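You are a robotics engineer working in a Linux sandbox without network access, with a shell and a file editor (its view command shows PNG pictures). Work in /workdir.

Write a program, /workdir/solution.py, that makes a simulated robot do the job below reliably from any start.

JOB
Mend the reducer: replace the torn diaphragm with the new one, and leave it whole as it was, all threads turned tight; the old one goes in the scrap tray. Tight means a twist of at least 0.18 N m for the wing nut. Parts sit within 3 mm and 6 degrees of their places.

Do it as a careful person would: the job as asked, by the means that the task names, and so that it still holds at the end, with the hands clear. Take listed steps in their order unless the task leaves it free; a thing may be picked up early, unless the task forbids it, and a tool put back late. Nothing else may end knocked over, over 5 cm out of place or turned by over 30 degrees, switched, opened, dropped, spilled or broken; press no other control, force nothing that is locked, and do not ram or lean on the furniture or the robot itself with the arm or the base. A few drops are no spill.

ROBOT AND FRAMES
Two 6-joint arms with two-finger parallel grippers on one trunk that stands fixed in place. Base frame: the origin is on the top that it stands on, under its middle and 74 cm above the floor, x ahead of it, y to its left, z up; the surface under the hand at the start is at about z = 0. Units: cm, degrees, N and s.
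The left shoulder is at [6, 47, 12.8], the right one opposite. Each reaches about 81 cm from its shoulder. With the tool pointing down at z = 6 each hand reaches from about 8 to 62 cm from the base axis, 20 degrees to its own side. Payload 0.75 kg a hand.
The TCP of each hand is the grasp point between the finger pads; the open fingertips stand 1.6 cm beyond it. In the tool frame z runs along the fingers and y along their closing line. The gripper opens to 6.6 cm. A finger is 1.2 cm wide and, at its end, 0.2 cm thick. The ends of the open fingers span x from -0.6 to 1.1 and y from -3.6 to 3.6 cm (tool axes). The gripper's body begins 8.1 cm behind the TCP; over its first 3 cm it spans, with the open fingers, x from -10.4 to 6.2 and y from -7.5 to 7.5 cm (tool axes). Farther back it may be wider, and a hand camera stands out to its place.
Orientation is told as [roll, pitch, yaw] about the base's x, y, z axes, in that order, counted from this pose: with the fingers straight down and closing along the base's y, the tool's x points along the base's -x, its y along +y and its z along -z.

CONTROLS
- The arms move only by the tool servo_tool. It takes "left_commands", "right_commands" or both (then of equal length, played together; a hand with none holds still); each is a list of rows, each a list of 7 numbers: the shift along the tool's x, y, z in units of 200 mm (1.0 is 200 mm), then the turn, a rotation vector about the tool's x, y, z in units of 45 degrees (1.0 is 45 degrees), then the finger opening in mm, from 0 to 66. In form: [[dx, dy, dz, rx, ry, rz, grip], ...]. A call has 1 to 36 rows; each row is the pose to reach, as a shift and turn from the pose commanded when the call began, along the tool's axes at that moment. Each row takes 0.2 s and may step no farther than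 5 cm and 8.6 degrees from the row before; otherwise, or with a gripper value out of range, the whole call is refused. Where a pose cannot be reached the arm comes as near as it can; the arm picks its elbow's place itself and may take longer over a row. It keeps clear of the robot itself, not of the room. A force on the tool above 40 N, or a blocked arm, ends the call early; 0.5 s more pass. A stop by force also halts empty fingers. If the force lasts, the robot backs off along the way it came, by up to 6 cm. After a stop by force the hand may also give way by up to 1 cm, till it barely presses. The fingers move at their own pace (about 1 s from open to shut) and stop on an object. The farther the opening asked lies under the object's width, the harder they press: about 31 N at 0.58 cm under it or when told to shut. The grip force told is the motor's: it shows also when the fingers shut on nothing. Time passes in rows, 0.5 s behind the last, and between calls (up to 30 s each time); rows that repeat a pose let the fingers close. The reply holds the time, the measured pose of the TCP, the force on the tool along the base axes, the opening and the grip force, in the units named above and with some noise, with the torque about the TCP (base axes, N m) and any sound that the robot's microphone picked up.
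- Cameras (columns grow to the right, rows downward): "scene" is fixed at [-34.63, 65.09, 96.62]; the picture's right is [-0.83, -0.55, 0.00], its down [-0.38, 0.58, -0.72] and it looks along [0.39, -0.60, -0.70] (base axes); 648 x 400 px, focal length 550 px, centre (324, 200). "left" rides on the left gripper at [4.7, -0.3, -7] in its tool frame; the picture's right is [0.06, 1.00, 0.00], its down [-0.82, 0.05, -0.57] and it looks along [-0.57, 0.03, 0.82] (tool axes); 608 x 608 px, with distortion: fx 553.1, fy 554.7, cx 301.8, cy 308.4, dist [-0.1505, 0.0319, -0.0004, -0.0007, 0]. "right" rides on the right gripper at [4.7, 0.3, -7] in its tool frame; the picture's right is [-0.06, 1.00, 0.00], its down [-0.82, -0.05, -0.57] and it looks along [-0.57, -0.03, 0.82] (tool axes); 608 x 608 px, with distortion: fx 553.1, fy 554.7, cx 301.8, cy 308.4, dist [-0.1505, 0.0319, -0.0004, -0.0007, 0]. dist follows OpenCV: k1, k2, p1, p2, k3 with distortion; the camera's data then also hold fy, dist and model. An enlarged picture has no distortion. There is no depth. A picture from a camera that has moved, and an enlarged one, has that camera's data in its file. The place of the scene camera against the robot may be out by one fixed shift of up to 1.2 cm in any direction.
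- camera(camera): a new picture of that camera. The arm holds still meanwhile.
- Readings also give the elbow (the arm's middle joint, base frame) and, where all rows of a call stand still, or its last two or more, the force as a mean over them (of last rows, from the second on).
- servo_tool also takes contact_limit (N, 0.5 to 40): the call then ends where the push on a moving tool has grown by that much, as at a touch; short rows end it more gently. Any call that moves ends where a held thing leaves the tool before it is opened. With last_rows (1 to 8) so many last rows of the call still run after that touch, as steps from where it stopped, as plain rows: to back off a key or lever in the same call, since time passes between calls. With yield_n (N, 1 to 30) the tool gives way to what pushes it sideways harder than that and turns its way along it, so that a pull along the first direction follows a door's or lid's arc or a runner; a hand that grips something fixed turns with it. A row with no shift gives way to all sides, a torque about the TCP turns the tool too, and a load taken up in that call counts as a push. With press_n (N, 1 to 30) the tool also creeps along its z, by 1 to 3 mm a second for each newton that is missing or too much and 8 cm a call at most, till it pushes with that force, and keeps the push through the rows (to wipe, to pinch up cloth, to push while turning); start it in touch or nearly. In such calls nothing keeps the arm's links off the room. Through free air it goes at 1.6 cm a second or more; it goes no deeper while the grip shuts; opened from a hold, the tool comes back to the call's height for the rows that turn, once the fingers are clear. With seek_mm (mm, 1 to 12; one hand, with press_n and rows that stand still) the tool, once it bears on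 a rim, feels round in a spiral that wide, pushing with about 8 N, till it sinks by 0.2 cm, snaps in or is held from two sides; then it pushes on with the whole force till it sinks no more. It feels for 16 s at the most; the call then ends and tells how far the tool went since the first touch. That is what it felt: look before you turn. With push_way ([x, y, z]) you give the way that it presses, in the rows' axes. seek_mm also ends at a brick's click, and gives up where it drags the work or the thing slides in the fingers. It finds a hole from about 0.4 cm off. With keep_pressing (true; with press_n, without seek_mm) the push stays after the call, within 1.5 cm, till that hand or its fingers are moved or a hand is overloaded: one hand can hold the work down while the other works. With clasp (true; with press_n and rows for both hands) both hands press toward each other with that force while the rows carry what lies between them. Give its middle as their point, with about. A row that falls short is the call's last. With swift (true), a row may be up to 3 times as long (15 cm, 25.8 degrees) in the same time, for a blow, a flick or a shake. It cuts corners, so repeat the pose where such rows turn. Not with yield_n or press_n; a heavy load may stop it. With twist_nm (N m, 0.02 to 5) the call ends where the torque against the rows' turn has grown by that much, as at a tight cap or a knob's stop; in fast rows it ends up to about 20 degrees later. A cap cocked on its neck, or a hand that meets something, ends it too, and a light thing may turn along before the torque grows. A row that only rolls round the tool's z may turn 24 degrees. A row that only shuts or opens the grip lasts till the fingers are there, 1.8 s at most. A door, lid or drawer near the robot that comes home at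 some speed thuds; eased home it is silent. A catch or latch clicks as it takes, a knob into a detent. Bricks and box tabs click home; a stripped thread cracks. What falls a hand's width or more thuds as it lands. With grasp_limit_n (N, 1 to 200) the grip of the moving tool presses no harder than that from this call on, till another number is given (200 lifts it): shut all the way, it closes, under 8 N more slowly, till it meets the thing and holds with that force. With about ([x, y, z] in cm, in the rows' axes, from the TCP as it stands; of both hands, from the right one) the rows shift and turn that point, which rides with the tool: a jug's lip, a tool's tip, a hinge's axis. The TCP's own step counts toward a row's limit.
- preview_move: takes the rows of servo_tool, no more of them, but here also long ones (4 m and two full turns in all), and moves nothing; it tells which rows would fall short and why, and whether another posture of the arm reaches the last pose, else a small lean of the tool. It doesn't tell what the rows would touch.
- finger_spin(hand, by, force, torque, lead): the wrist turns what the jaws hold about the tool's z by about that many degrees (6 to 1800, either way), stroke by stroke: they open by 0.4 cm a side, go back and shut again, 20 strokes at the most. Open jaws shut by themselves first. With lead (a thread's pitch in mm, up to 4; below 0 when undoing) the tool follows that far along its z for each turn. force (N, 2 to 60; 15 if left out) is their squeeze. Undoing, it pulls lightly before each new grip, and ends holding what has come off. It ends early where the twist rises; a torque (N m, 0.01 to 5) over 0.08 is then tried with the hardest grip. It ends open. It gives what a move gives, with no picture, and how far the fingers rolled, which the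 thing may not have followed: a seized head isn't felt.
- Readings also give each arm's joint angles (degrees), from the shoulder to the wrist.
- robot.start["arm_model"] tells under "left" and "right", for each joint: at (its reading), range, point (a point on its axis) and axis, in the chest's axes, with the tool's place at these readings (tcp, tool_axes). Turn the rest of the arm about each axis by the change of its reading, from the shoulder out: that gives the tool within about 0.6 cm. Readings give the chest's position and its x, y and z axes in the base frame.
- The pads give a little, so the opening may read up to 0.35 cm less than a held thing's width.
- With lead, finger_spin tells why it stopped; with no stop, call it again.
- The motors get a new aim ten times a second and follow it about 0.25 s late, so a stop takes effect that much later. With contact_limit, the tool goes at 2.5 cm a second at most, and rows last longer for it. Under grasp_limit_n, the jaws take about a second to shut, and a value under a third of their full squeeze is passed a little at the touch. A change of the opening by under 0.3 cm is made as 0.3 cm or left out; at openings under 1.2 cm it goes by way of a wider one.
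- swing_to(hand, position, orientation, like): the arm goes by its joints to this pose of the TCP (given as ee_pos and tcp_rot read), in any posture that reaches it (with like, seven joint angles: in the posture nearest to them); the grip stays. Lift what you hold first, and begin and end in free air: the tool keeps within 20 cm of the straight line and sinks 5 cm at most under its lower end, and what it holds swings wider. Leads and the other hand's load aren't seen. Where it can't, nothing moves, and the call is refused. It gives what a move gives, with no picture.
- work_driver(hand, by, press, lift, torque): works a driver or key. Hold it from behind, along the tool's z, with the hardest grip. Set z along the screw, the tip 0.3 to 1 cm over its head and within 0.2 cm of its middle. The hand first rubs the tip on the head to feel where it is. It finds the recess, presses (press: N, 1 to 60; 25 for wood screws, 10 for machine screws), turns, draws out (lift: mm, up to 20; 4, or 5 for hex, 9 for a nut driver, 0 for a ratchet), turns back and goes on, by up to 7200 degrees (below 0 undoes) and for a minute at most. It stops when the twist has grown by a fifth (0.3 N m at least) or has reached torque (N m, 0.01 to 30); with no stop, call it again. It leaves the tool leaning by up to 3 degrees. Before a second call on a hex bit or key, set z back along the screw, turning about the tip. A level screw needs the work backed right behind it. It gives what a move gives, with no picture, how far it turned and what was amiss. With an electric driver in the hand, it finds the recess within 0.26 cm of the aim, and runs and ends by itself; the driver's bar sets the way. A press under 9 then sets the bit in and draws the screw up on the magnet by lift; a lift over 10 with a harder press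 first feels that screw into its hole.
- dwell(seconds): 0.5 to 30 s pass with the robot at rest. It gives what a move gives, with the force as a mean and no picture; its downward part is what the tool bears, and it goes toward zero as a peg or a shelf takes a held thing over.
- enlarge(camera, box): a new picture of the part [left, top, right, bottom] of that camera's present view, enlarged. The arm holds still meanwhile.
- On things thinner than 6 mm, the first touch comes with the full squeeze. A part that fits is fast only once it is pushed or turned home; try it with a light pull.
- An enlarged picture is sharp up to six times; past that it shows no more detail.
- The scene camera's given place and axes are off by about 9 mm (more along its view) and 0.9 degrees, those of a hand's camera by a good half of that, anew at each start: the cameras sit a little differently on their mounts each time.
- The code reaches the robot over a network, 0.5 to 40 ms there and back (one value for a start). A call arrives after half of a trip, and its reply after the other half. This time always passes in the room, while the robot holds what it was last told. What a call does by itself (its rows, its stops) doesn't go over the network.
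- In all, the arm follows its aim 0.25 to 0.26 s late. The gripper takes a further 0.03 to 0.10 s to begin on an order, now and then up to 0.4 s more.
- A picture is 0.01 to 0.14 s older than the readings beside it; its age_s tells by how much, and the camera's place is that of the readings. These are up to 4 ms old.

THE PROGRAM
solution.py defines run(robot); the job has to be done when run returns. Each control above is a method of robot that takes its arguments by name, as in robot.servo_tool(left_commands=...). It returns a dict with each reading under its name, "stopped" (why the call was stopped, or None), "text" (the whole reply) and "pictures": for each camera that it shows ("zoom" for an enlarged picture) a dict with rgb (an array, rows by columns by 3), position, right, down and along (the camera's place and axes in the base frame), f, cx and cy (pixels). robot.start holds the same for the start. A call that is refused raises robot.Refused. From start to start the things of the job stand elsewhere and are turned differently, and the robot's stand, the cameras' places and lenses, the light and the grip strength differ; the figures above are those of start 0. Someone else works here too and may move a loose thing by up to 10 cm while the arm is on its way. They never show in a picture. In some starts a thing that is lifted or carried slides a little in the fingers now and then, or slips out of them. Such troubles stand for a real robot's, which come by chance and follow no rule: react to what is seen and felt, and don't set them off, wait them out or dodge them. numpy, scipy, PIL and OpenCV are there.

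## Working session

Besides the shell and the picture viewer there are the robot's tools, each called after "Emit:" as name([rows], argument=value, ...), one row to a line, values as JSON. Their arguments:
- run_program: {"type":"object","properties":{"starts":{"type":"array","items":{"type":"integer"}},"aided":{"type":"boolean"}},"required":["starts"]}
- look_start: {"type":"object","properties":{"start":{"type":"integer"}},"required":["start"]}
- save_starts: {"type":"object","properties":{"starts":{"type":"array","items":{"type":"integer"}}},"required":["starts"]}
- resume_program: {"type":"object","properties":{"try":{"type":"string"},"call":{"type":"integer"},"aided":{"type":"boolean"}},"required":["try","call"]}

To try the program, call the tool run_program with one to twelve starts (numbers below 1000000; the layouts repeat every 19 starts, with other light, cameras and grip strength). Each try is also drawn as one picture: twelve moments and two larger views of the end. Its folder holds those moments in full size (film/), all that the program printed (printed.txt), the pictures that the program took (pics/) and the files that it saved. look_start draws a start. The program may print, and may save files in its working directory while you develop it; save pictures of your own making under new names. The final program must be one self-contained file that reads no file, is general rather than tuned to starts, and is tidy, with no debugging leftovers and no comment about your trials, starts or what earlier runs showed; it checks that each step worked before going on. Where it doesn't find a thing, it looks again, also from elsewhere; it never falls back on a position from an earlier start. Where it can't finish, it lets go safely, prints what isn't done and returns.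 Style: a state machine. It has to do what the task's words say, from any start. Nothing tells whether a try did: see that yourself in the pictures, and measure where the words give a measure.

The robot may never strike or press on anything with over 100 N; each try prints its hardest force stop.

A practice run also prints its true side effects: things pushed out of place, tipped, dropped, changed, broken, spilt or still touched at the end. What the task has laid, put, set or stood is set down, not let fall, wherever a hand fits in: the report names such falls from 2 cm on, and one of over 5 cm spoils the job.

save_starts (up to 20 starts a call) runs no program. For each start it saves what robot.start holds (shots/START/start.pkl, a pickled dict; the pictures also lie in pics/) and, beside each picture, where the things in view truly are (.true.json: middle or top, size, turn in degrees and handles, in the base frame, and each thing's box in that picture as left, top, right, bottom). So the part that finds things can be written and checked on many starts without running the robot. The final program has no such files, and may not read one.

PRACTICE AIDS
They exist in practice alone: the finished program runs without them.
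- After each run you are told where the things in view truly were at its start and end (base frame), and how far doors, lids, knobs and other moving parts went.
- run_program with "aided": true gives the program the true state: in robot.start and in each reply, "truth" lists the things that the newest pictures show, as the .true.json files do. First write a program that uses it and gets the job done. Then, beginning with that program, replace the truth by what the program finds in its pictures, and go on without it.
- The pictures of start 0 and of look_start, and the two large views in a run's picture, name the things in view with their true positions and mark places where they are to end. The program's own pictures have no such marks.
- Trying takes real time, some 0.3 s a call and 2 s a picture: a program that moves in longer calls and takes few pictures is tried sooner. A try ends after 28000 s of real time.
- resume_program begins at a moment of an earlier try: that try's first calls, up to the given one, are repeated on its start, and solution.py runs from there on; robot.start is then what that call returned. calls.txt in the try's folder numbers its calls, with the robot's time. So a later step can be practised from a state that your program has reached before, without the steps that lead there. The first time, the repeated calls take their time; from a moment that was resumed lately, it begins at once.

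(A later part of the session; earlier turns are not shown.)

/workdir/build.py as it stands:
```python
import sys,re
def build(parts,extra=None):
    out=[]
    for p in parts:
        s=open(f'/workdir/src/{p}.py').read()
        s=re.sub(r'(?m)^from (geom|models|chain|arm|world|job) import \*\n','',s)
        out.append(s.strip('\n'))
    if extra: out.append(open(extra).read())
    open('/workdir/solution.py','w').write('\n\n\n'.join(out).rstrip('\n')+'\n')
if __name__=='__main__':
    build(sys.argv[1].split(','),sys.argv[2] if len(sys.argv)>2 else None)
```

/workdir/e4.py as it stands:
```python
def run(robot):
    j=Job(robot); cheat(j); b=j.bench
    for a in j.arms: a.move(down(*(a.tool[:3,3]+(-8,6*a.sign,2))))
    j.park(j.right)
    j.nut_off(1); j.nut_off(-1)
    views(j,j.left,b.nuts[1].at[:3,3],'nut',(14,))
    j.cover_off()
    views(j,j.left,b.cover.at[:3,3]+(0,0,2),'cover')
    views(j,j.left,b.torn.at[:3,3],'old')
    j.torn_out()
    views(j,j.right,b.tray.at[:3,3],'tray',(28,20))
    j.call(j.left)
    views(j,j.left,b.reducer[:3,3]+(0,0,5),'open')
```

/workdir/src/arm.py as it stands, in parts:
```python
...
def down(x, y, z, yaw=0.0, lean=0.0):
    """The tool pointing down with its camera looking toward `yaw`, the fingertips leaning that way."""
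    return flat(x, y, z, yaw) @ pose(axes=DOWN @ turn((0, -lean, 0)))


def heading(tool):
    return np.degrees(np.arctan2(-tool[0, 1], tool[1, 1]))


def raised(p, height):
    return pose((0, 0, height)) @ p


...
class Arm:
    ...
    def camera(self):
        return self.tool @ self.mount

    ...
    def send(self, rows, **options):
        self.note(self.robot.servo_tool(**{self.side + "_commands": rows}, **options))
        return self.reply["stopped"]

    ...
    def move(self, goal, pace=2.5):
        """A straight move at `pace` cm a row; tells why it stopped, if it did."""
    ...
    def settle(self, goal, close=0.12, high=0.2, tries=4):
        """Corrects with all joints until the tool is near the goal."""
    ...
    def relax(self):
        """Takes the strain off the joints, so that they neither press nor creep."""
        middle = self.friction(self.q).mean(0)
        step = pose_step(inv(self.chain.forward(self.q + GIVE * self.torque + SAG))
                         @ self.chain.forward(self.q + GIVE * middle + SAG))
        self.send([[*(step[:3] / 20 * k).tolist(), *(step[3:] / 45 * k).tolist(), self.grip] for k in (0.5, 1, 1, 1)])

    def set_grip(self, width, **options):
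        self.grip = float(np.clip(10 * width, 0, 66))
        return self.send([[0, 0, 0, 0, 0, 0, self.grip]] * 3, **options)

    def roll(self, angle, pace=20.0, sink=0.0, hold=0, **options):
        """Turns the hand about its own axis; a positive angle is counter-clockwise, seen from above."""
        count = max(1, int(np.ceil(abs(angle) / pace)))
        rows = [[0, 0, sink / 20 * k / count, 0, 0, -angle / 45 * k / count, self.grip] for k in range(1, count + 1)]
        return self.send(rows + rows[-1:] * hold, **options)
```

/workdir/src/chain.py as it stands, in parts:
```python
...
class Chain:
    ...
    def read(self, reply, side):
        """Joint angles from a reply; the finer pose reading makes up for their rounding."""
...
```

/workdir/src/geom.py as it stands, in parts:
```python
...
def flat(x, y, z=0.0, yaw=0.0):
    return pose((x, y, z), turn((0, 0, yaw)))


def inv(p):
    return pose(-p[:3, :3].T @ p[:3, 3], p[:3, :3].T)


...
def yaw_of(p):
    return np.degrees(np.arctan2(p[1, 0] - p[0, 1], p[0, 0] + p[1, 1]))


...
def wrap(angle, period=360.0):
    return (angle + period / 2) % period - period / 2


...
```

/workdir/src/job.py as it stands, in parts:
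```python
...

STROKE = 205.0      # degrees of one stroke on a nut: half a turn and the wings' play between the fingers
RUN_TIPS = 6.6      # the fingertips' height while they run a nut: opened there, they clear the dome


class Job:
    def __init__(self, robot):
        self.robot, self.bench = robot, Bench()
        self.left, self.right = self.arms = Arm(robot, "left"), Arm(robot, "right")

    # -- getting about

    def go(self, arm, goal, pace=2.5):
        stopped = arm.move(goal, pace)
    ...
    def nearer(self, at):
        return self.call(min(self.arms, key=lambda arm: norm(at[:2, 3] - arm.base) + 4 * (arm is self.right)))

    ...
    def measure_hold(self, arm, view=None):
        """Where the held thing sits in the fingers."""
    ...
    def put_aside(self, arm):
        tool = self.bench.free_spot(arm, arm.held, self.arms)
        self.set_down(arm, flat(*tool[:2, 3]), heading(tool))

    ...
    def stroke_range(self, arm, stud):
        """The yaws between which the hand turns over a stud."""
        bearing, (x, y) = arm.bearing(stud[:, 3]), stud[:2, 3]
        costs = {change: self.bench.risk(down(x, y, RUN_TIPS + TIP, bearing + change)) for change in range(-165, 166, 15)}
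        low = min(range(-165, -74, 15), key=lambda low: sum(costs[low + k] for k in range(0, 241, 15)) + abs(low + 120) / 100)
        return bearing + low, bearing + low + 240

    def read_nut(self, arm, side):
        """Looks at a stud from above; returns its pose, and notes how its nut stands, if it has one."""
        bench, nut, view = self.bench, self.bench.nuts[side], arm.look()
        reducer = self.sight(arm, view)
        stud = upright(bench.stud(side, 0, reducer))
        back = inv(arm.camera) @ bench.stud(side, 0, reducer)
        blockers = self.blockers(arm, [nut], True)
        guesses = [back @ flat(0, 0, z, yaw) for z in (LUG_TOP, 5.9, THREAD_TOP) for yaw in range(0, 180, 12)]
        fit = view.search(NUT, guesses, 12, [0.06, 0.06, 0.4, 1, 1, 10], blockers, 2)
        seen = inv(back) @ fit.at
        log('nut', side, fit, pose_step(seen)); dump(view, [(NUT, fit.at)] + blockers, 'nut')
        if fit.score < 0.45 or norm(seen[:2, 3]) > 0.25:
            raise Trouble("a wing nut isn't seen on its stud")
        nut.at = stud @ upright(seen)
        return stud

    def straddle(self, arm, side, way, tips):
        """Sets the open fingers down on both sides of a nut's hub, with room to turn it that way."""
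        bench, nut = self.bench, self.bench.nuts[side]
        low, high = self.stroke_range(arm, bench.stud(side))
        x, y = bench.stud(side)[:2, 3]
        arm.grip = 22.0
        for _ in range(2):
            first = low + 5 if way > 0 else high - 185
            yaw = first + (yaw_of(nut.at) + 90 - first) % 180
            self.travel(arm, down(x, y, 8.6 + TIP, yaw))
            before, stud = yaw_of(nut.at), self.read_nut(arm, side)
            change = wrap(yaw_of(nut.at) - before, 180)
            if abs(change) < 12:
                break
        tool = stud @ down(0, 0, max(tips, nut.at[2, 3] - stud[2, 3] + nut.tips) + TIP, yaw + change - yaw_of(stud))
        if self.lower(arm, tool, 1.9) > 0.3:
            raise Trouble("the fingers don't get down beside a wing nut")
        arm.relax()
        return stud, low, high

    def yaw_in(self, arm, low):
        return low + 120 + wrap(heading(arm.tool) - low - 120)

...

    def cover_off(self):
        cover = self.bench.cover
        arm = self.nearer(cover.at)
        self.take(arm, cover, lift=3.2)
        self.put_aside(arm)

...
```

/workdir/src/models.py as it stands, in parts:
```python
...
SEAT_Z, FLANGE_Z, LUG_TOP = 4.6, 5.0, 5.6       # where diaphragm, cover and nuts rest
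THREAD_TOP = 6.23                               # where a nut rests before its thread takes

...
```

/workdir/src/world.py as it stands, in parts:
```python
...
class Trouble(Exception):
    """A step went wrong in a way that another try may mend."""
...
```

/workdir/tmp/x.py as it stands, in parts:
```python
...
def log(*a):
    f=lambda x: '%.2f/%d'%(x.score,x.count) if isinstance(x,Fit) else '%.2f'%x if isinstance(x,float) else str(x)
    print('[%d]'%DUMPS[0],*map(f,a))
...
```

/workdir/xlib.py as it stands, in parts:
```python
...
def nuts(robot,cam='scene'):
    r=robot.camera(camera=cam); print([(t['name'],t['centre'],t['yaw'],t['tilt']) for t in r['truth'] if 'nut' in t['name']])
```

```bash
cd /workdir; python3 - <<'E'
s=open('src/job.py').read()
a=s.index("    def yaw_in(self")
b=s.index("    def cover_off(self)")
new='''    def stroke(self, arm, low, end, pace, twist):
        """Shuts on the wings, or on the hub if that is high enough, and turns to a yaw; True if the twist ends it."""
        arm.set_grip(0.8)
        if arm.gap > 1.7:
            raise Trouble("the fingers shut on a wing nut's tips")
        for _ in range(3):
            stopped = arm.roll(end - yaw_above(arm.tool, low), pace, twist_nm=twist)
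            log('stroke', round(yaw_above(arm.tool, low)), arm.tool[:3, 3], arm.reply[arm.side + '_wrist_torque'][2], arm.gap, stopped)
            if not stopped or "left the tool" not in stopped:
                return bool(stopped)
        return False

    def go_back(self, arm, stud, low, way):
        """Lets go of the wings and takes them again half a turn earlier, if the wrist has room for that."""
        lag = 0 if arm.gap > 1.1 else 12
        yaw = yaw_above(arm.tool, low) - way * lag
        arm.set_grip(2.2)
        tool = stud @ down(0, 0, RUN_TIPS + TIP, yaw - yaw_of(stud))
        if not arm.settle(tool, 0.17, 0.2, 6) and arm.tool[2, 3] < tool[2, 3] - 0.25:
            raise Trouble("the hand doesn't keep its place over a wing nut")
        if low - 10 < yaw - way * 180 < low + SWEEP + 10:
            arm.set_grip(4.1)
            if arm.roll(yaw - way * 180 - yaw_above(arm.tool, low)):
                raise Trouble("the fingers meet something beside a wing nut")

    def comes_off(self, arm):
        """Tries a nut with a light pull on its hub."""
        arm.set_grip(0)
        tool = arm.tool
        arm.move(raised(tool, 0.8), 0.25)
        log('pull', arm.tool[2, 3] - tool[2, 3], arm.force, arm.gap)
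        if arm.tool[2, 3] > tool[2, 3] + 0.3 and arm.gap > 1.05:
            return True
        arm.relax()
        return False

    def nut_off(self, side):
        bench, nut = self.bench, self.bench.nuts[side]
        arm = self.nearer(bench.stud(side))
        stud, low = self.straddle(arm, side, 1)
        arm.set_grip(0)
        arm.roll(50, 7.0, twist_nm=0.6)
        for _ in range(22):
            self.go_back(arm, stud, low, 1)
            if self.stroke(arm, low, low + SWEEP - 20, 12.0, 0.3):
                self.stroke(arm, low, low + 20, 12.0, 0.3)
                self.stroke(arm, low, low + SWEEP - 10, 12.0, 0.3)
            tool = arm.tool
            if arm.gap > 1.1 and self.comes_off(arm):
                break
        else:
            raise Trouble("a wing nut doesn't come off")
        arm.held, arm.hold = nut, inv(tool) @ flat(*stud[:2, 3], stud[2, 3] + THREAD_TOP, heading(tool) - 90)
        self.go(arm, raised(tool, 2.0), 0.4)
        self.measure_hold(arm)
        self.put_aside(arm)

'''
s=s[:a]+new+s[b:]
s=s.replace('''STROKE = 205.0      # degrees of one stroke on a nut: half a turn and the wings' play between the fingers
''','''SWEEP = 240         # degrees of the wrist's range that are used over a nut
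''')
s=s.replace('''class Job:''','''def yaw_above(tool, low):
    """The tool's yaw, counted within the sweep that begins at `low`."""
    return low + SWEEP / 2 + wrap(heading(tool) - low - SWEEP / 2)


class Job:''')
s=s.replace('''        """The yaws between which the hand turns over a stud."""''','''        """The yaw at which the hand's sweep over a stud begins."""''')
s=s.replace("range(0, 241, 15)","range(0, SWEEP + 1, 15)").replace("return bearing + low, bearing + low + 240","return bearing + low")
s=s.replace("def straddle(self, arm, side, way, tips):","def straddle(self, arm, side, way):")
s=s.replace("low, high = self.stroke_range(arm, bench.stud(side))","low = self.stroke_range(arm, bench.stud(side))")
s=s.replace("first = low + 5 if way > 0 else high - 185","first = low + 5 if way > 0 else low + SWEEP - 185")
s=s.replace("tool = stud @ down(0, 0, max(tips, nut.at[2, 3] - stud[2, 3] + nut.tips) + TIP,","tool = stud @ down(0, 0, max(LUG_TOP, nut.at[2, 3] - stud[2, 3]) + nut.tips + TIP,")
s=s.replace("return stud, low, high","return stud, low")
s=s.replace("[0.06, 0.06, 0.4, 1, 1, 10]","[0.04, 0.04, 0.4, 1, 1, 10]")
open('src/job.py','w').write(s)
E
cat devlib.py e4.py > tmp/x.py; python3 build.py geom,models,chain,arm,world,job tmp/x.py
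```

```text
(no output)
```

Emit:
run_program(starts=[0], aided=true)

```text
start 0: the program crashed; ended at 223 s after 135 calls; force stops 5, the hardest at 55 N; side effects: none; picture: runs/023_start0/film.png
truly, at the start (base frame, cm): new diaphragm middle [22.4, 20.3, 1.1], turned 78.0 degrees; reducer cover middle [14.5, 4.0, 7.1], turned -90.0 degrees; wing nut middle [14.5, 10.6, 6.5], turned -90.0 degrees; wing nut middle [14.5, -2.6, 6.5], turned -90.0 degrees; scrap top [14.5, -27.0, 0.4], turned -90.0 degrees; leaflet middle [43.0, -0.9, 13.3], turned -89.0 degrees; scrap tray middle [14.5, -27.0, 1.4], turned -90.0 degrees
truly, at the end (base frame, cm): new diaphragm middle [22.4, 20.3, 1.1], turned 78.0 degrees; reducer cover middle [14.5, 4.0, 7.1], turned -90.0 degrees; wing nut middle [14.5, 10.6, 7.0], turned 15.0 degrees; wing nut middle [14.5, -2.6, 6.4], turned -90.0 degrees; scrap top [14.5, -27.0, 0.4], turned -90.0 degrees; leaflet middle [43.0, -0.9, 13.3], turned -89.0 degrees; scrap tray middle [14.5, -27.0, 1.4], turned -90.0 degrees
1 -0.03 -0.01 -0.02  0.11]
[4] sight left 0.59/919 [-0.06 -0.01  0.04 -0.09  0.13  0.06]
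[5] sight left 0.60/749 [ 0.   -0.02 -0.02 -0.02 -0.03  0.12]
[6] errors [-0.28 -0.23  0.18  1.48  0.23  1.53  0.22  0.02  0.04  0.11 -0.31 -0.22  0.85 -0.16 -0.17] 0.82/285
[6] sight left 0.58/684 [-0.   -0.03 -0.03 -0.11 -0.01  0.03]
[7] nut 1 0.79/139 [ 0.01 -0.04  5.53  0.16 -0.28  0.02]
[8] stroke 23 [14.71 10.55  8.26] -0.06 0.92 None
[8] stroke 23 [14.58 10.5   8.36] -0.08 0.92 None
[8] stroke 23 [14.57 10.66  8.34] -0.07 0.88 None
[8] stroke 23 [14.38 10.57  8.21] -0.04 1.22 None
[8] pull 0.24 [  2.4  -0.6 -28.4] 0.52
[8] stroke 23 [14.49 10.6   8.26] 0.01 1.22 None
[8] pull 0.31 [ -0.5   0.8 -38.2] 0.52
[8] stroke 23 [14.42 10.59  8.37] -0.05 1.22 None
[8] pull 0.19 [  0.2   1.4 -36. ] 0.52
[8] stroke 22 [14.48 10.62  8.21] -0.02 1.24 None
[8] pull 0.40 [ -0.8  -1.6 -22.3] 0.52
[8] stroke 22 [14.37 10.56  8.23] -0.03 1.24 None
[8] pull 0.65 [  0.7   0.4 -19.4] 0.18
[8] stroke 22 [14.33 10.57  7.96] -0.03 1.24 None
[8] pull 0.15 [  0.6  -2.7 -19.3] 1.20
[8] stroke 23 [14.66 10.68  8.16] -0.09 1.24 None
[8] pull 1.00 [-0.6 -2.  -5. ] 0.00
[8] stroke 23 [14.63 10.66  8.07] -0.06 1.24 None
[8] pull 0.47 [ -0.6  -1.  -23.6] 1.20
[8] hold wing nut 0.63/204 [ -0.1   -0.06  -2.53  -2.46  -0.57 -67.73] 1.20
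Traceback (most recent call last):
  File "solution.py", line 1110, in run
    j.nut_off(1); j.nut_off(-1)
    ~~~~~~~~~^^^
  File "solution.py", line 1064, in nut_off
    self.put_aside(arm)
    ~~~~~~~~~~~~~~^^^^^
  File "solution.py", line 962, in put_aside
    self.set_down(arm, flat(*tool[:2, 3]), heading(tool))
    ~~~~~~~~~~~~~^^^^^^^^^^^^^^^^^^^^^^^^^^^^^^^^^^^^^^^^
  File "solution.py", line 951, in set_down
    self.travel(arm, raised(self.tool_for(arm, at, yaw), 1.8))
    ~~~~~~~~~~~^^^^^^^^^^^^^^^^^^^^^^^^^^^^^^^^^^^^^^^^^^^^^^^
  File "solution.py", line 758, in travel
    self.go(arm, raised(start, height - start[2, 3]), 1.5)
    ~~~~~~~^^^^^^^^^^^^^^^^^^^^^^^^^^^^^^^^^^^^^^^^^^^^^^^
  File "solution.py", line 743, in go
    self.check_hold(arm)
    ~~~~~~~~~~~~~~~^^^^^
  File "solution.py", line 878, in check_hold
    raise Trouble(f"the {thing.name} slipped out of the fingers")
<run_path>.Trouble: the wing nut slipped out of the fingers
```

```bash
cd /workdir; cat > solution.py <<'E'
import numpy as np
def run(robot):
    def show(tag,r,pic=False):
        s=''
        if pic:
            t=robot.camera(camera='left').get('truth',[])
            s=[(x['centre'],x['yaw'],x['tilt']) for x in t if x['name']=='wing nut'][:1]
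        print(tag,r['time'],r['left_ee_pos'],r['left_tcp_rot'],r['left_finger_gap'],r['left_contact_force'],r['left_wrist_torque'],r['stopped'],s)
    def roll(a,g,**k):
        n=int(np.ceil(abs(a)/12))
        return robot.servo_tool(left_commands=[[0,0,0,0,0,-a/45*(i+1)/n,g] for i in range(n)],**k)
    def pull(n,f):
        r=robot.servo_tool(left_commands=[[0,0,0,0,0,0,0]]*n,press_n=f,push_way=[0,0,-1]); show('pull',r,True); return r
    show('grip',robot.servo_tool(left_commands=[[0,0,0,0,0,0,0]]*3),True)
    print(pull(5,2)['text'])
    pull(10,2)
    show('cw',roll(-150,0,twist_nm=0.2),True)
    pull(10,4)
    show('ccw',roll(190,0,twist_nm=0.2),True)
    print(pull(5,2)['text'])
    pull(5,2)
E
```

```text
(no output)
```

Emit:
resume_program(try="019_start0", call=134, aided=true)

```text
start 0: the program ran to its end; ended at 232 s after 16 calls; force stops 0; side effects: gr nut0 is still touched; picture: runs/024_start0/film.png
truly, at the start (base frame, cm): new diaphragm middle [22.4, 20.3, 1.1], turned 78.0 degrees; reducer cover middle [14.5, 4.0, 7.1], turned -90.0 degrees; wing nut middle [14.5, 10.6, 6.5], turned -90.0 degrees; wing nut middle [14.5, -2.6, 6.5], turned -90.0 degrees; scrap top [14.5, -27.0, 0.4], turned -90.0 degrees; leaflet middle [43.0, -0.9, 13.3], turned -89.0 degrees; scrap tray middle [14.5, -27.0, 1.4], turned -90.0 degrees
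truly, at the end (base frame, cm): new diaphragm middle [22.4, 20.3, 1.1], turned 78.0 degrees; reducer cover middle [14.5, 4.0, 7.1], turned -90.0 degrees; wing nut middle [14.5, 10.7, 7.5], turned 78.0 degrees; wing nut middle [14.5, -2.6, 6.4], turned -90.0 degrees; scrap top [14.5, -27.0, 0.4], turned -90.0 degrees; leaflet middle [43.0, -0.9, 13.3], turned -89.0 degrees; scrap tray middle [14.5, -27.0, 1.4], turned -90.0 degrees
.4, -9.0] [-0.37, -0.14, 0.04] None [([14.5, 10.6, 7.1], 40.0, 0)]
time: 217.3
left_ee_pos: [14.61, 10.47, 8.15]
left_tcp_rot: [0.1, -1.2, 13.2]
left_contact_force: [-1.7, 4.4, -9.0]
left_mean force: [-0.81, 2.79, -4.44]
left_wrist_torque: [-0.37, -0.14, 0.04]
left_finger_gap: 1.2
left_finger_force: 31.3
left_joint angles: [77.4, 9.2, 0.0, 107.2, -1.3, 63.7, 91.1]
left_elbow: [8.29, 36.61, 41.5]
right_ee_pos: [27.94, -49.88, 21.38]
right_tcp_rot: [0.5, 0.2, -7.7]
right_contact_force: [-0.2, -0.2, -0.4]
right_mean force: [0.01, -0.06, -0.24]
right_wrist_torque: [0.0, -0.03, -0.01]
right_finger_gap: 6.6
right_finger_force: 0.0
right_joint angles: [-8.0, -26.0, 0.0, 118.0, 0.5, 88.3, -0.3]
right_elbow: [-1.7, -45.9, 42.4]
left joints allow a turn about the tool's z of: [260.0, -80.0]
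chest position: [-0.01, 0.03, 12.81]
chest axes: [[1.0, 0.0, 0.0], [0.0, 1.0, 0.0], [0.0, 0.0, 1.0]]
pull 219.8 [14.61, 10.46, 8.15] [0.1, -1.2, 13.2] 1.2 [-0.2, 1.3, -6.9] [-0.32, -0.09, 0.03] None [([14.5, 10.6, 7.1], 40.0, 0)]
cw 223.0 [14.6, 10.45, 8.12] [0.3, 1.2, -136.3] 1.2 [-0.6, 1.0, -11.2] [-0.39, -0.07, 0.06] None [([14.5, 10.6, 7.0], -109.0, 0)]
pull 225.5 [14.6, 10.44, 8.12] [0.2, 1.2, -136.6] 1.2 [-1.3, 3.8, -7.4] [-0.39, -0.04, 0.03] None [([14.5, 10.6, 7.0], -110.0, 0)]
ccw 229.2 [14.63, 10.46, 8.17] [-0.4, -1.3, 52.6] 1.2 [-1.1, 3.7, -1.2] [-0.21, -0.11, -0.06] None [([14.5, 10.6, 7.1], 78.0, 0)]
pull 230.8 [14.62, 10.49, 8.36] [-0.1, -1.4, 53.0] 1.2 [-1.2, 1.7, -3.5] [-0.28, -0.11, -0.07] None [([14.5, 10.6, 7.2], 78.0, 1)]
time: 230.8
left_ee_pos: [14.62, 10.49, 8.36]
left_tcp_rot: [-0.1, -1.4, 53.0]
left_contact_force: [-1.2, 1.7, -3.5]
left_mean force: [-0.85, 3.21, -3.05]
left_wrist_torque: [-0.28, -0.11, -0.07]
left_finger_gap: 1.2
left_finger_force: 30.8
left_joint angles: [77.3, 9.5, 0.0, 106.4, -1.2, 65.0, 130.7]
left_elbow: [8.39, 36.4, 41.41]
right_ee_pos: [27.94, -49.88, 21.38]
right_tcp_rot: [0.5, 0.2, -7.7]
right_contact_force: [-0.2, 0.7, -0.6]
right_mean force: [0.15, -0.06, 0.0]
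right_wrist_torque: [-0.01, 0.0, -0.03]
right_finger_gap: 6.6
right_finger_force: 0.0
right_joint angles: [-8.0, -26.0, 0.0, 118.0, 0.5, 88.3, -0.3]
right_elbow: [-1.7, -45.9, 42.4]
left joints allow a turn about the tool's z of: [300.0, -40.0]
chest position: [-0.01, 0.03, 12.81]
chest axes: [[1.0, 0.0, 0.0], [0.0, 1.0, 0.0], [0.0, 0.0, 1.0]]
pull 232.3 [14.62, 10.49, 8.66] [0.2, -1.7, 53.0] 1.2 [-0.2, 1.2, -4.2] [-0.27, -0.06, -0.06] None [([14.5, 10.7, 7.5], 78.0, 1)]
```

```bash
cd /workdir; python3 - <<'E'
s=open('src/job.py').read()
a=s.index("    def comes_off(self")
b=s.index("    def cover_off(self)")
new='''    def comes_off(self, arm):
        """Tries a nut with a light pull on its hub."""
        arm.set_grip(0)
        before = arm.tool[2, 3]
        arm.press(-3.0, 12)
        log('pull', arm.tool[2, 3] - before, arm.force, arm.gap)
        if arm.tool[2, 3] > before + 0.2 and arm.gap > 1.05:
            return True
        arm.relax()
        return False

    def nut_off(self, side):
        bench, nut = self.bench, self.bench.nuts[side]
        arm = self.nearer(bench.stud(side))
        stud, low = self.straddle(arm, side, 1)
        needed = (THREAD_TOP - max(LUG_TOP, nut.at[2, 3] - stud[2, 3])) / (PITCH / 2)
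        arm.set_grip(0)
        arm.roll(50, 7.0, twist_nm=0.6)
        for strokes in range(1, 22):
            self.go_back(arm, stud, low, 1)
            if self.stroke(arm, low, low + SWEEP - 20, 12.0, 0.3):
                self.stroke(arm, low, low + 20, 12.0, 0.3)
                self.stroke(arm, low, low + SWEEP - 10, 12.0, 0.3)
            tool = arm.tool
            if strokes > needed - 2 and arm.gap > 1.1 and self.comes_off(arm):
                break
        else:
            raise Trouble("a wing nut doesn't come off")
        arm.held, arm.hold = nut, inv(tool) @ flat(*stud[:2, 3], stud[2, 3] + THREAD_TOP, heading(tool) - 90)
        self.go(arm, raised(tool, 2.0), 0.4)
        self.measure_hold(arm)
        self.put_aside(arm)

'''
s=s[:a]+new+s[b:]
open('src/job.py','w').write(s)
s=open('src/models.py').read()
s=s.replace("THREAD_TOP = 6.23                               #","THREAD_TOP, PITCH = 6.23, 0.1                   #")
open('src/models.py','w').write(s)
s=open('src/arm.py').read()
s=s.replace('''    def set_grip(self''','''    def press(self, force, rows, **options):
        """Creeps along the fingers until it pushes with that force; below 0 it pulls."""
        return self.send([[0, 0, 0, 0, 0, 0, self.grip]] * rows, press_n=abs(force),
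                         push_way=[0, 0, float(np.sign(force))], **options)

    def set_grip(self''')
open('src/arm.py','w').write(s)
E
cat devlib.py e4.py > tmp/x.py; python3 build.py geom,models,chain,arm,world,job tmp/x.py
```

```text
(no output)
```

Emit:
run_program(starts=[0], aided=true)

```text
start 0: the program ran to its end; ended at 625 s after 376 calls; force stops 0; side effects: none; picture: runs/025_start0/film.png
truly, at the start (base frame, cm): new diaphragm middle [22.4, 20.3, 1.1], turned 78.0 degrees; reducer cover middle [14.5, 4.0, 7.1], turned -90.0 degrees; wing nut middle [14.5, 10.6, 6.5], turned -90.0 degrees; wing nut middle [14.5, -2.6, 6.5], turned -90.0 degrees; scrap top [14.5, -27.0, 0.4], turned -90.0 degrees; leaflet middle [43.0, -0.9, 13.3], turned -89.0 degrees; scrap tray middle [14.5, -27.0, 1.4], turned -90.0 degrees
truly, at the end (base frame, cm): new diaphragm middle [22.4, 20.3, 1.1], turned 78.0 degrees; reducer cover middle [32.3, 36.0, 2.1], turned 60.0 degrees; wing nut middle [10.0, 19.2, 0.9], turned -104.0 degrees; wing nut middle [22.2, -11.7, 0.9], turned -96.0 degrees; torn diaphragm middle [14.4, -26.7, 1.5], turned -29.0 degrees; scrap top [14.5, -27.0, 0.4], turned -90.0 degrees; leaflet middle [43.0, -0.9, 13.3], turned -89.0 degrees; scrap tray middle [14.5, -27.0, 1.4], turned -90.0 degrees
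-6.51] 1.20
[8] stroke 22 [14.37 10.55  8.44] -0.03 1.22 None
[8] pull 0.49 [-1.35 -1.36 -4.94] 1.20
[8] hold wing nut 0.65/213 [   0.24   -0.01   -2.2    -0.29    0.43 -112.55] 1.20
[9] hold wing nut 0.67/209 [   0.26   -0.01   -2.2     0.48   -0.18 -112.59] 1.20
[10] set down wing nut -0.10 [-0.7 -3.  15.5]
[10] sight right 0.62/773 [-0.27  0.52 -0.24  0.6  -0.26  1.29]
[11] sight right 0.65/812 [ 0.01  0.02  0.03  0.21  0.23 -0.17]
[12] sight right 0.59/923 [ 0.08  0.01 -0.01  0.02 -0.19  0.05]
[13] sight right 0.58/1007 [ 0.01 -0.01  0.02 -0.    0.    0.03]
[14] sight right 0.60/946 [ 0.05 -0.06 -0.07 -0.03 -0.08 -0.05]
[15] sight right 0.60/783 [ 0.02  0.02 -0.01  0.02 -0.03 -0.08]
[16] errors [ 0.39 -0.26 -0.17 -0.06  0.83  1.59  0.51 -0.03  0.03  0.5  -0.37  1.41  0.63  0.14  0.21] 0.84/256
[16] sight right 0.54/806 [ 0.02 -0.01 -0.03  0.11  0.04 -0.06]
[17] nut -1 0.62/188 [-0.01  0.04  5.54 -0.09  0.25 -0.11]
[18] stroke 149 [14.85 -3.1   8.54] -0.01 0.84 None
[18] stroke 149 [14.37 -2.57  8.29] -0.08 0.60 None
[18] stroke 148 [14.67 -2.72  8.09] -0.10 1.28 None
[18] stroke 148 [14.72 -2.78  8.16] -0.13 1.24 None
[18] stroke 148 [14.42 -2.49  8.44] -0.04 0.96 None
[18] stroke 148 [14.6  -2.68  8.39] -0.07 1.22 None
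[18] stroke 149 [14.42 -2.59  8.56] -0.07 0.88 None
[18] stroke 148 [14.7  -2.74  8.22] -0.08 1.26 None
[18] stroke 148 [14.67 -2.72  8.23] -0.06 1.28 None
[18] stroke 148 [14.7  -2.73  8.15] -0.02 1.28 None
[18] stroke 149 [14.54 -2.64  8.56] -0.04 1.22 None
[18] pull 0.32 [-1.45 -6.32 -3.99] 0.18
[18] stroke 149 [14.74 -2.76  8.31] 0.02 1.20 None
[18] pull 0.69 [ 1.75 -0.54 -5.37] 1.20
[18] hold wing nut 0.59/255 [  0.34  -0.02  -2.14   0.95  -0.95 -73.04] 1.20
[19] hold wing nut 0.57/256 [  0.35  -0.01  -2.13  -0.15  -0.1  -71.6 ] 1.20
[20] set down wing nut 0.12 [-1.3 -0.6 -6.3]
[20] spot cover 0.64/501 [14.51  4.    5.02 -0.02  0.04  0.08]
[21] spot cover 0.63/623 [14.43  3.99  5.02 -0.05 -0.04  0.01]
[22] hold cover 0.57/630 [ -0.03  -0.01  -4.41   0.15  -0.22 179.51] 3.16
[23] hold cover 0.62/627 [ -0.03  -0.01  -4.64   0.19  -0.22 173.55] 3.12
[24] set down cover -0.05 [ 3.8  0.8 11.3]
[24] spot torn diaphragm 0.63/471 [14.5   4.02  4.7  -0.07 -0.16 -1.24]
[25] spot torn diaphragm 0.65/477 [14.57  3.98  4.6  -0.02 -1.01 -2.56]
[26] hold torn diaphragm 0.68/546 [-0.06  0.   -2.68 -0.37  0.09 -8.27] 1.16
[27] hold torn diaphragm 0.72/548 [-0.06  0.   -2.68 -0.31  0.04 -8.17] 1.16
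[28] set down torn diaphragm 0.05 [ 0.6 -2.5  0.7]
```

View /workdir/runs/025_start0/film.png

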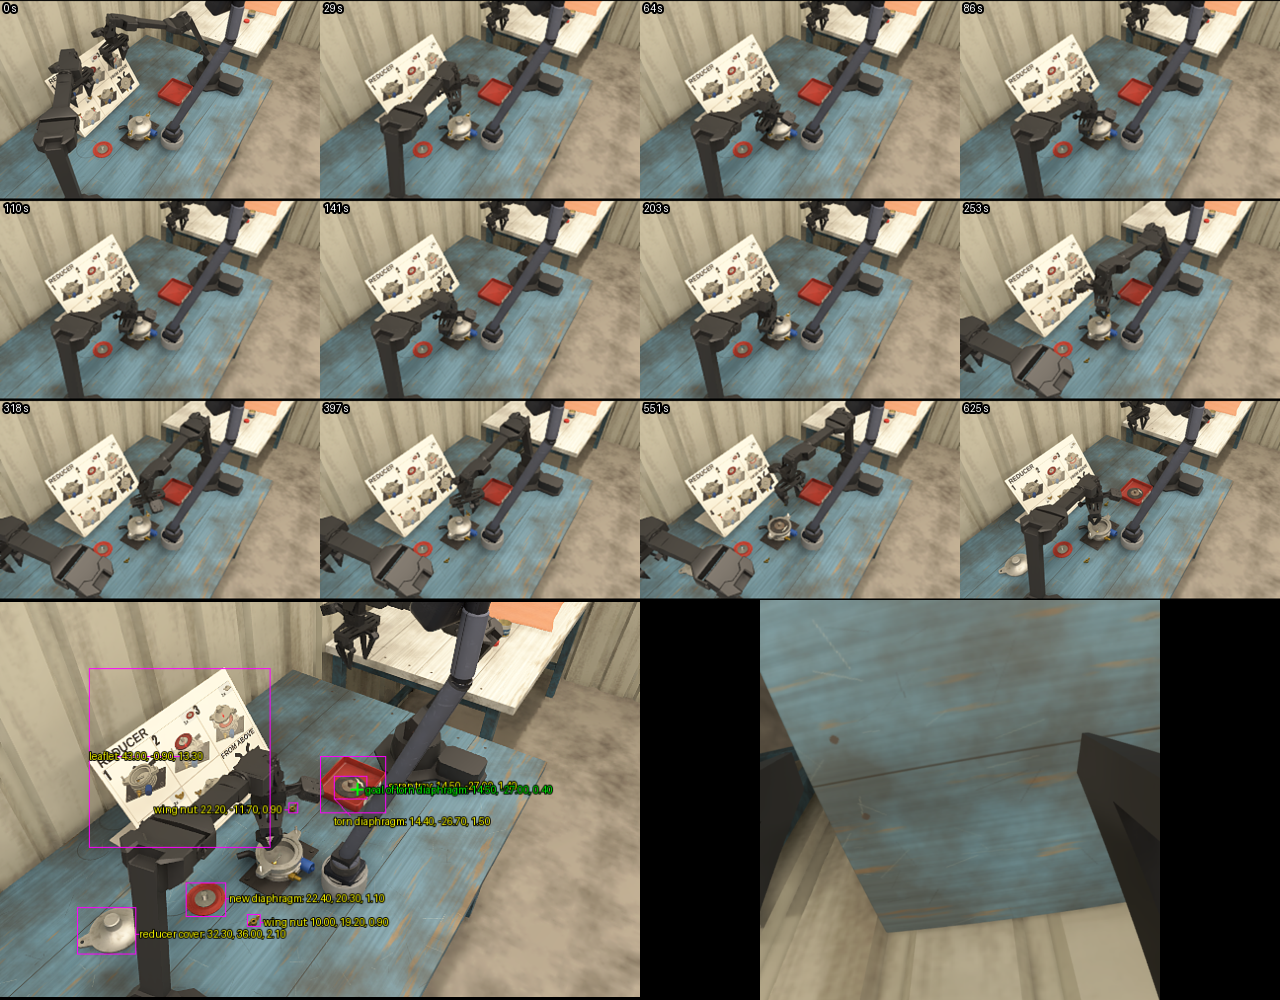

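```bash
cd /workdir; sed -n 8,30p runs/025_start0/printed.txt | cut -c1-200; python3 - <<'E'
import pickle
from PIL import Image, ImageDraw
K=pickle.load(open('runs/025_start0/log.pkl','rb'))
print([(i,k['name']) for i,k in enumerate(K)])
pick=[0,4,6,10,12,15,16,22,24]
W=Image.new('RGB',(3*520,3*520))
for n,i in enumerate(pick):
    im=Image.fromarray(K[i]['pic']['rgb']).resize((520,520)); ImageDraw.Draw(im).text((3,3),str(i)+K[i]['name'])
    W.paste(im,((n%3)*520,(n//3)*520))
W.save('tmp/m.png')
E
```

```text
[6] sight left 0.59/692 [ 0.    0.   -0.09 -0.03 -0.03 -0.01]
[7] nut 1 0.77/154 [ 0.01 -0.04  5.53  0.18 -0.25  0.13]
[8] stroke 22 [14.64 10.72  8.31] -0.04 0.84 None
[8] stroke 22 [14.69 10.7   8.27] -0.10 0.80 None
[8] stroke 22 [14.44 10.6   8.22] -0.03 1.22 None
[8] stroke 23 [14.33 10.56  8.19] -0.04 1.22 None
[8] stroke 22 [14.37 10.56  8.16] -0.03 1.22 None
[8] stroke 22 [14.43 10.59  8.14] -0.10 1.22 None
[8] stroke 22 [14.44 10.61  8.08] -0.07 1.22 None
[8] stroke 23 [14.41 10.56  8.11] -0.02 1.22 None
[8] stroke 22 [14.39 10.57  8.1 ] -0.07 1.22 None
[8] stroke 23 [14.62 10.66  8.12] -0.07 1.24 None
[8] stroke 23 [14.56 10.64  8.24] -0.05 1.24 None
[8] pull 0.01 [ 2.66 -7.34 -6.57] 1.20
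[8] stroke 22 [14.44 10.59  8.33] -0.04 1.22 None
[8] pull 0.01 [-2.39  2.09 -6.51] 1.20
[8] stroke 22 [14.37 10.55  8.44] -0.03 1.22 None
[8] pull 0.49 [-1.35 -1.36 -4.94] 1.20
[8] hold wing nut 0.65/213 [   0.24   -0.01   -2.2    -0.29    0.43 -112.55] 1.20
[9] hold wing nut 0.67/209 [   0.26   -0.01   -2.2     0.48   -0.18 -112.59] 1.20
[10] set down wing nut -0.10 [-0.7 -3.  15.5]
[10] sight right 0.62/773 [-0.27  0.52 -0.24  0.6  -0.26  1.29]
[11] sight right 0.65/812 [ 0.01  0.02  0.03  0.21  0.23 -0.17]
[(0, 'nut'), (1, 'nut'), (2, 'nut'), (3, 'cover'), (4, 'cover'), (5, 'cover'), (6, 'cover'), (7, 'cover'), (8, 'cover'), (9, 'old'), (10, 'old'), (11, 'old'), (12, 'old'), (13, 'old'), (14, 'old'), (15, 'tray'), (16, 'tray'), (17, 'tray'), (18, 'tray'), (19, 'tray'), (20, 'tray'), (21, 'open'), (22, 'open'), (23, 'open'), (24, 'open'), (25, 'open'), (26, 'open')]
```

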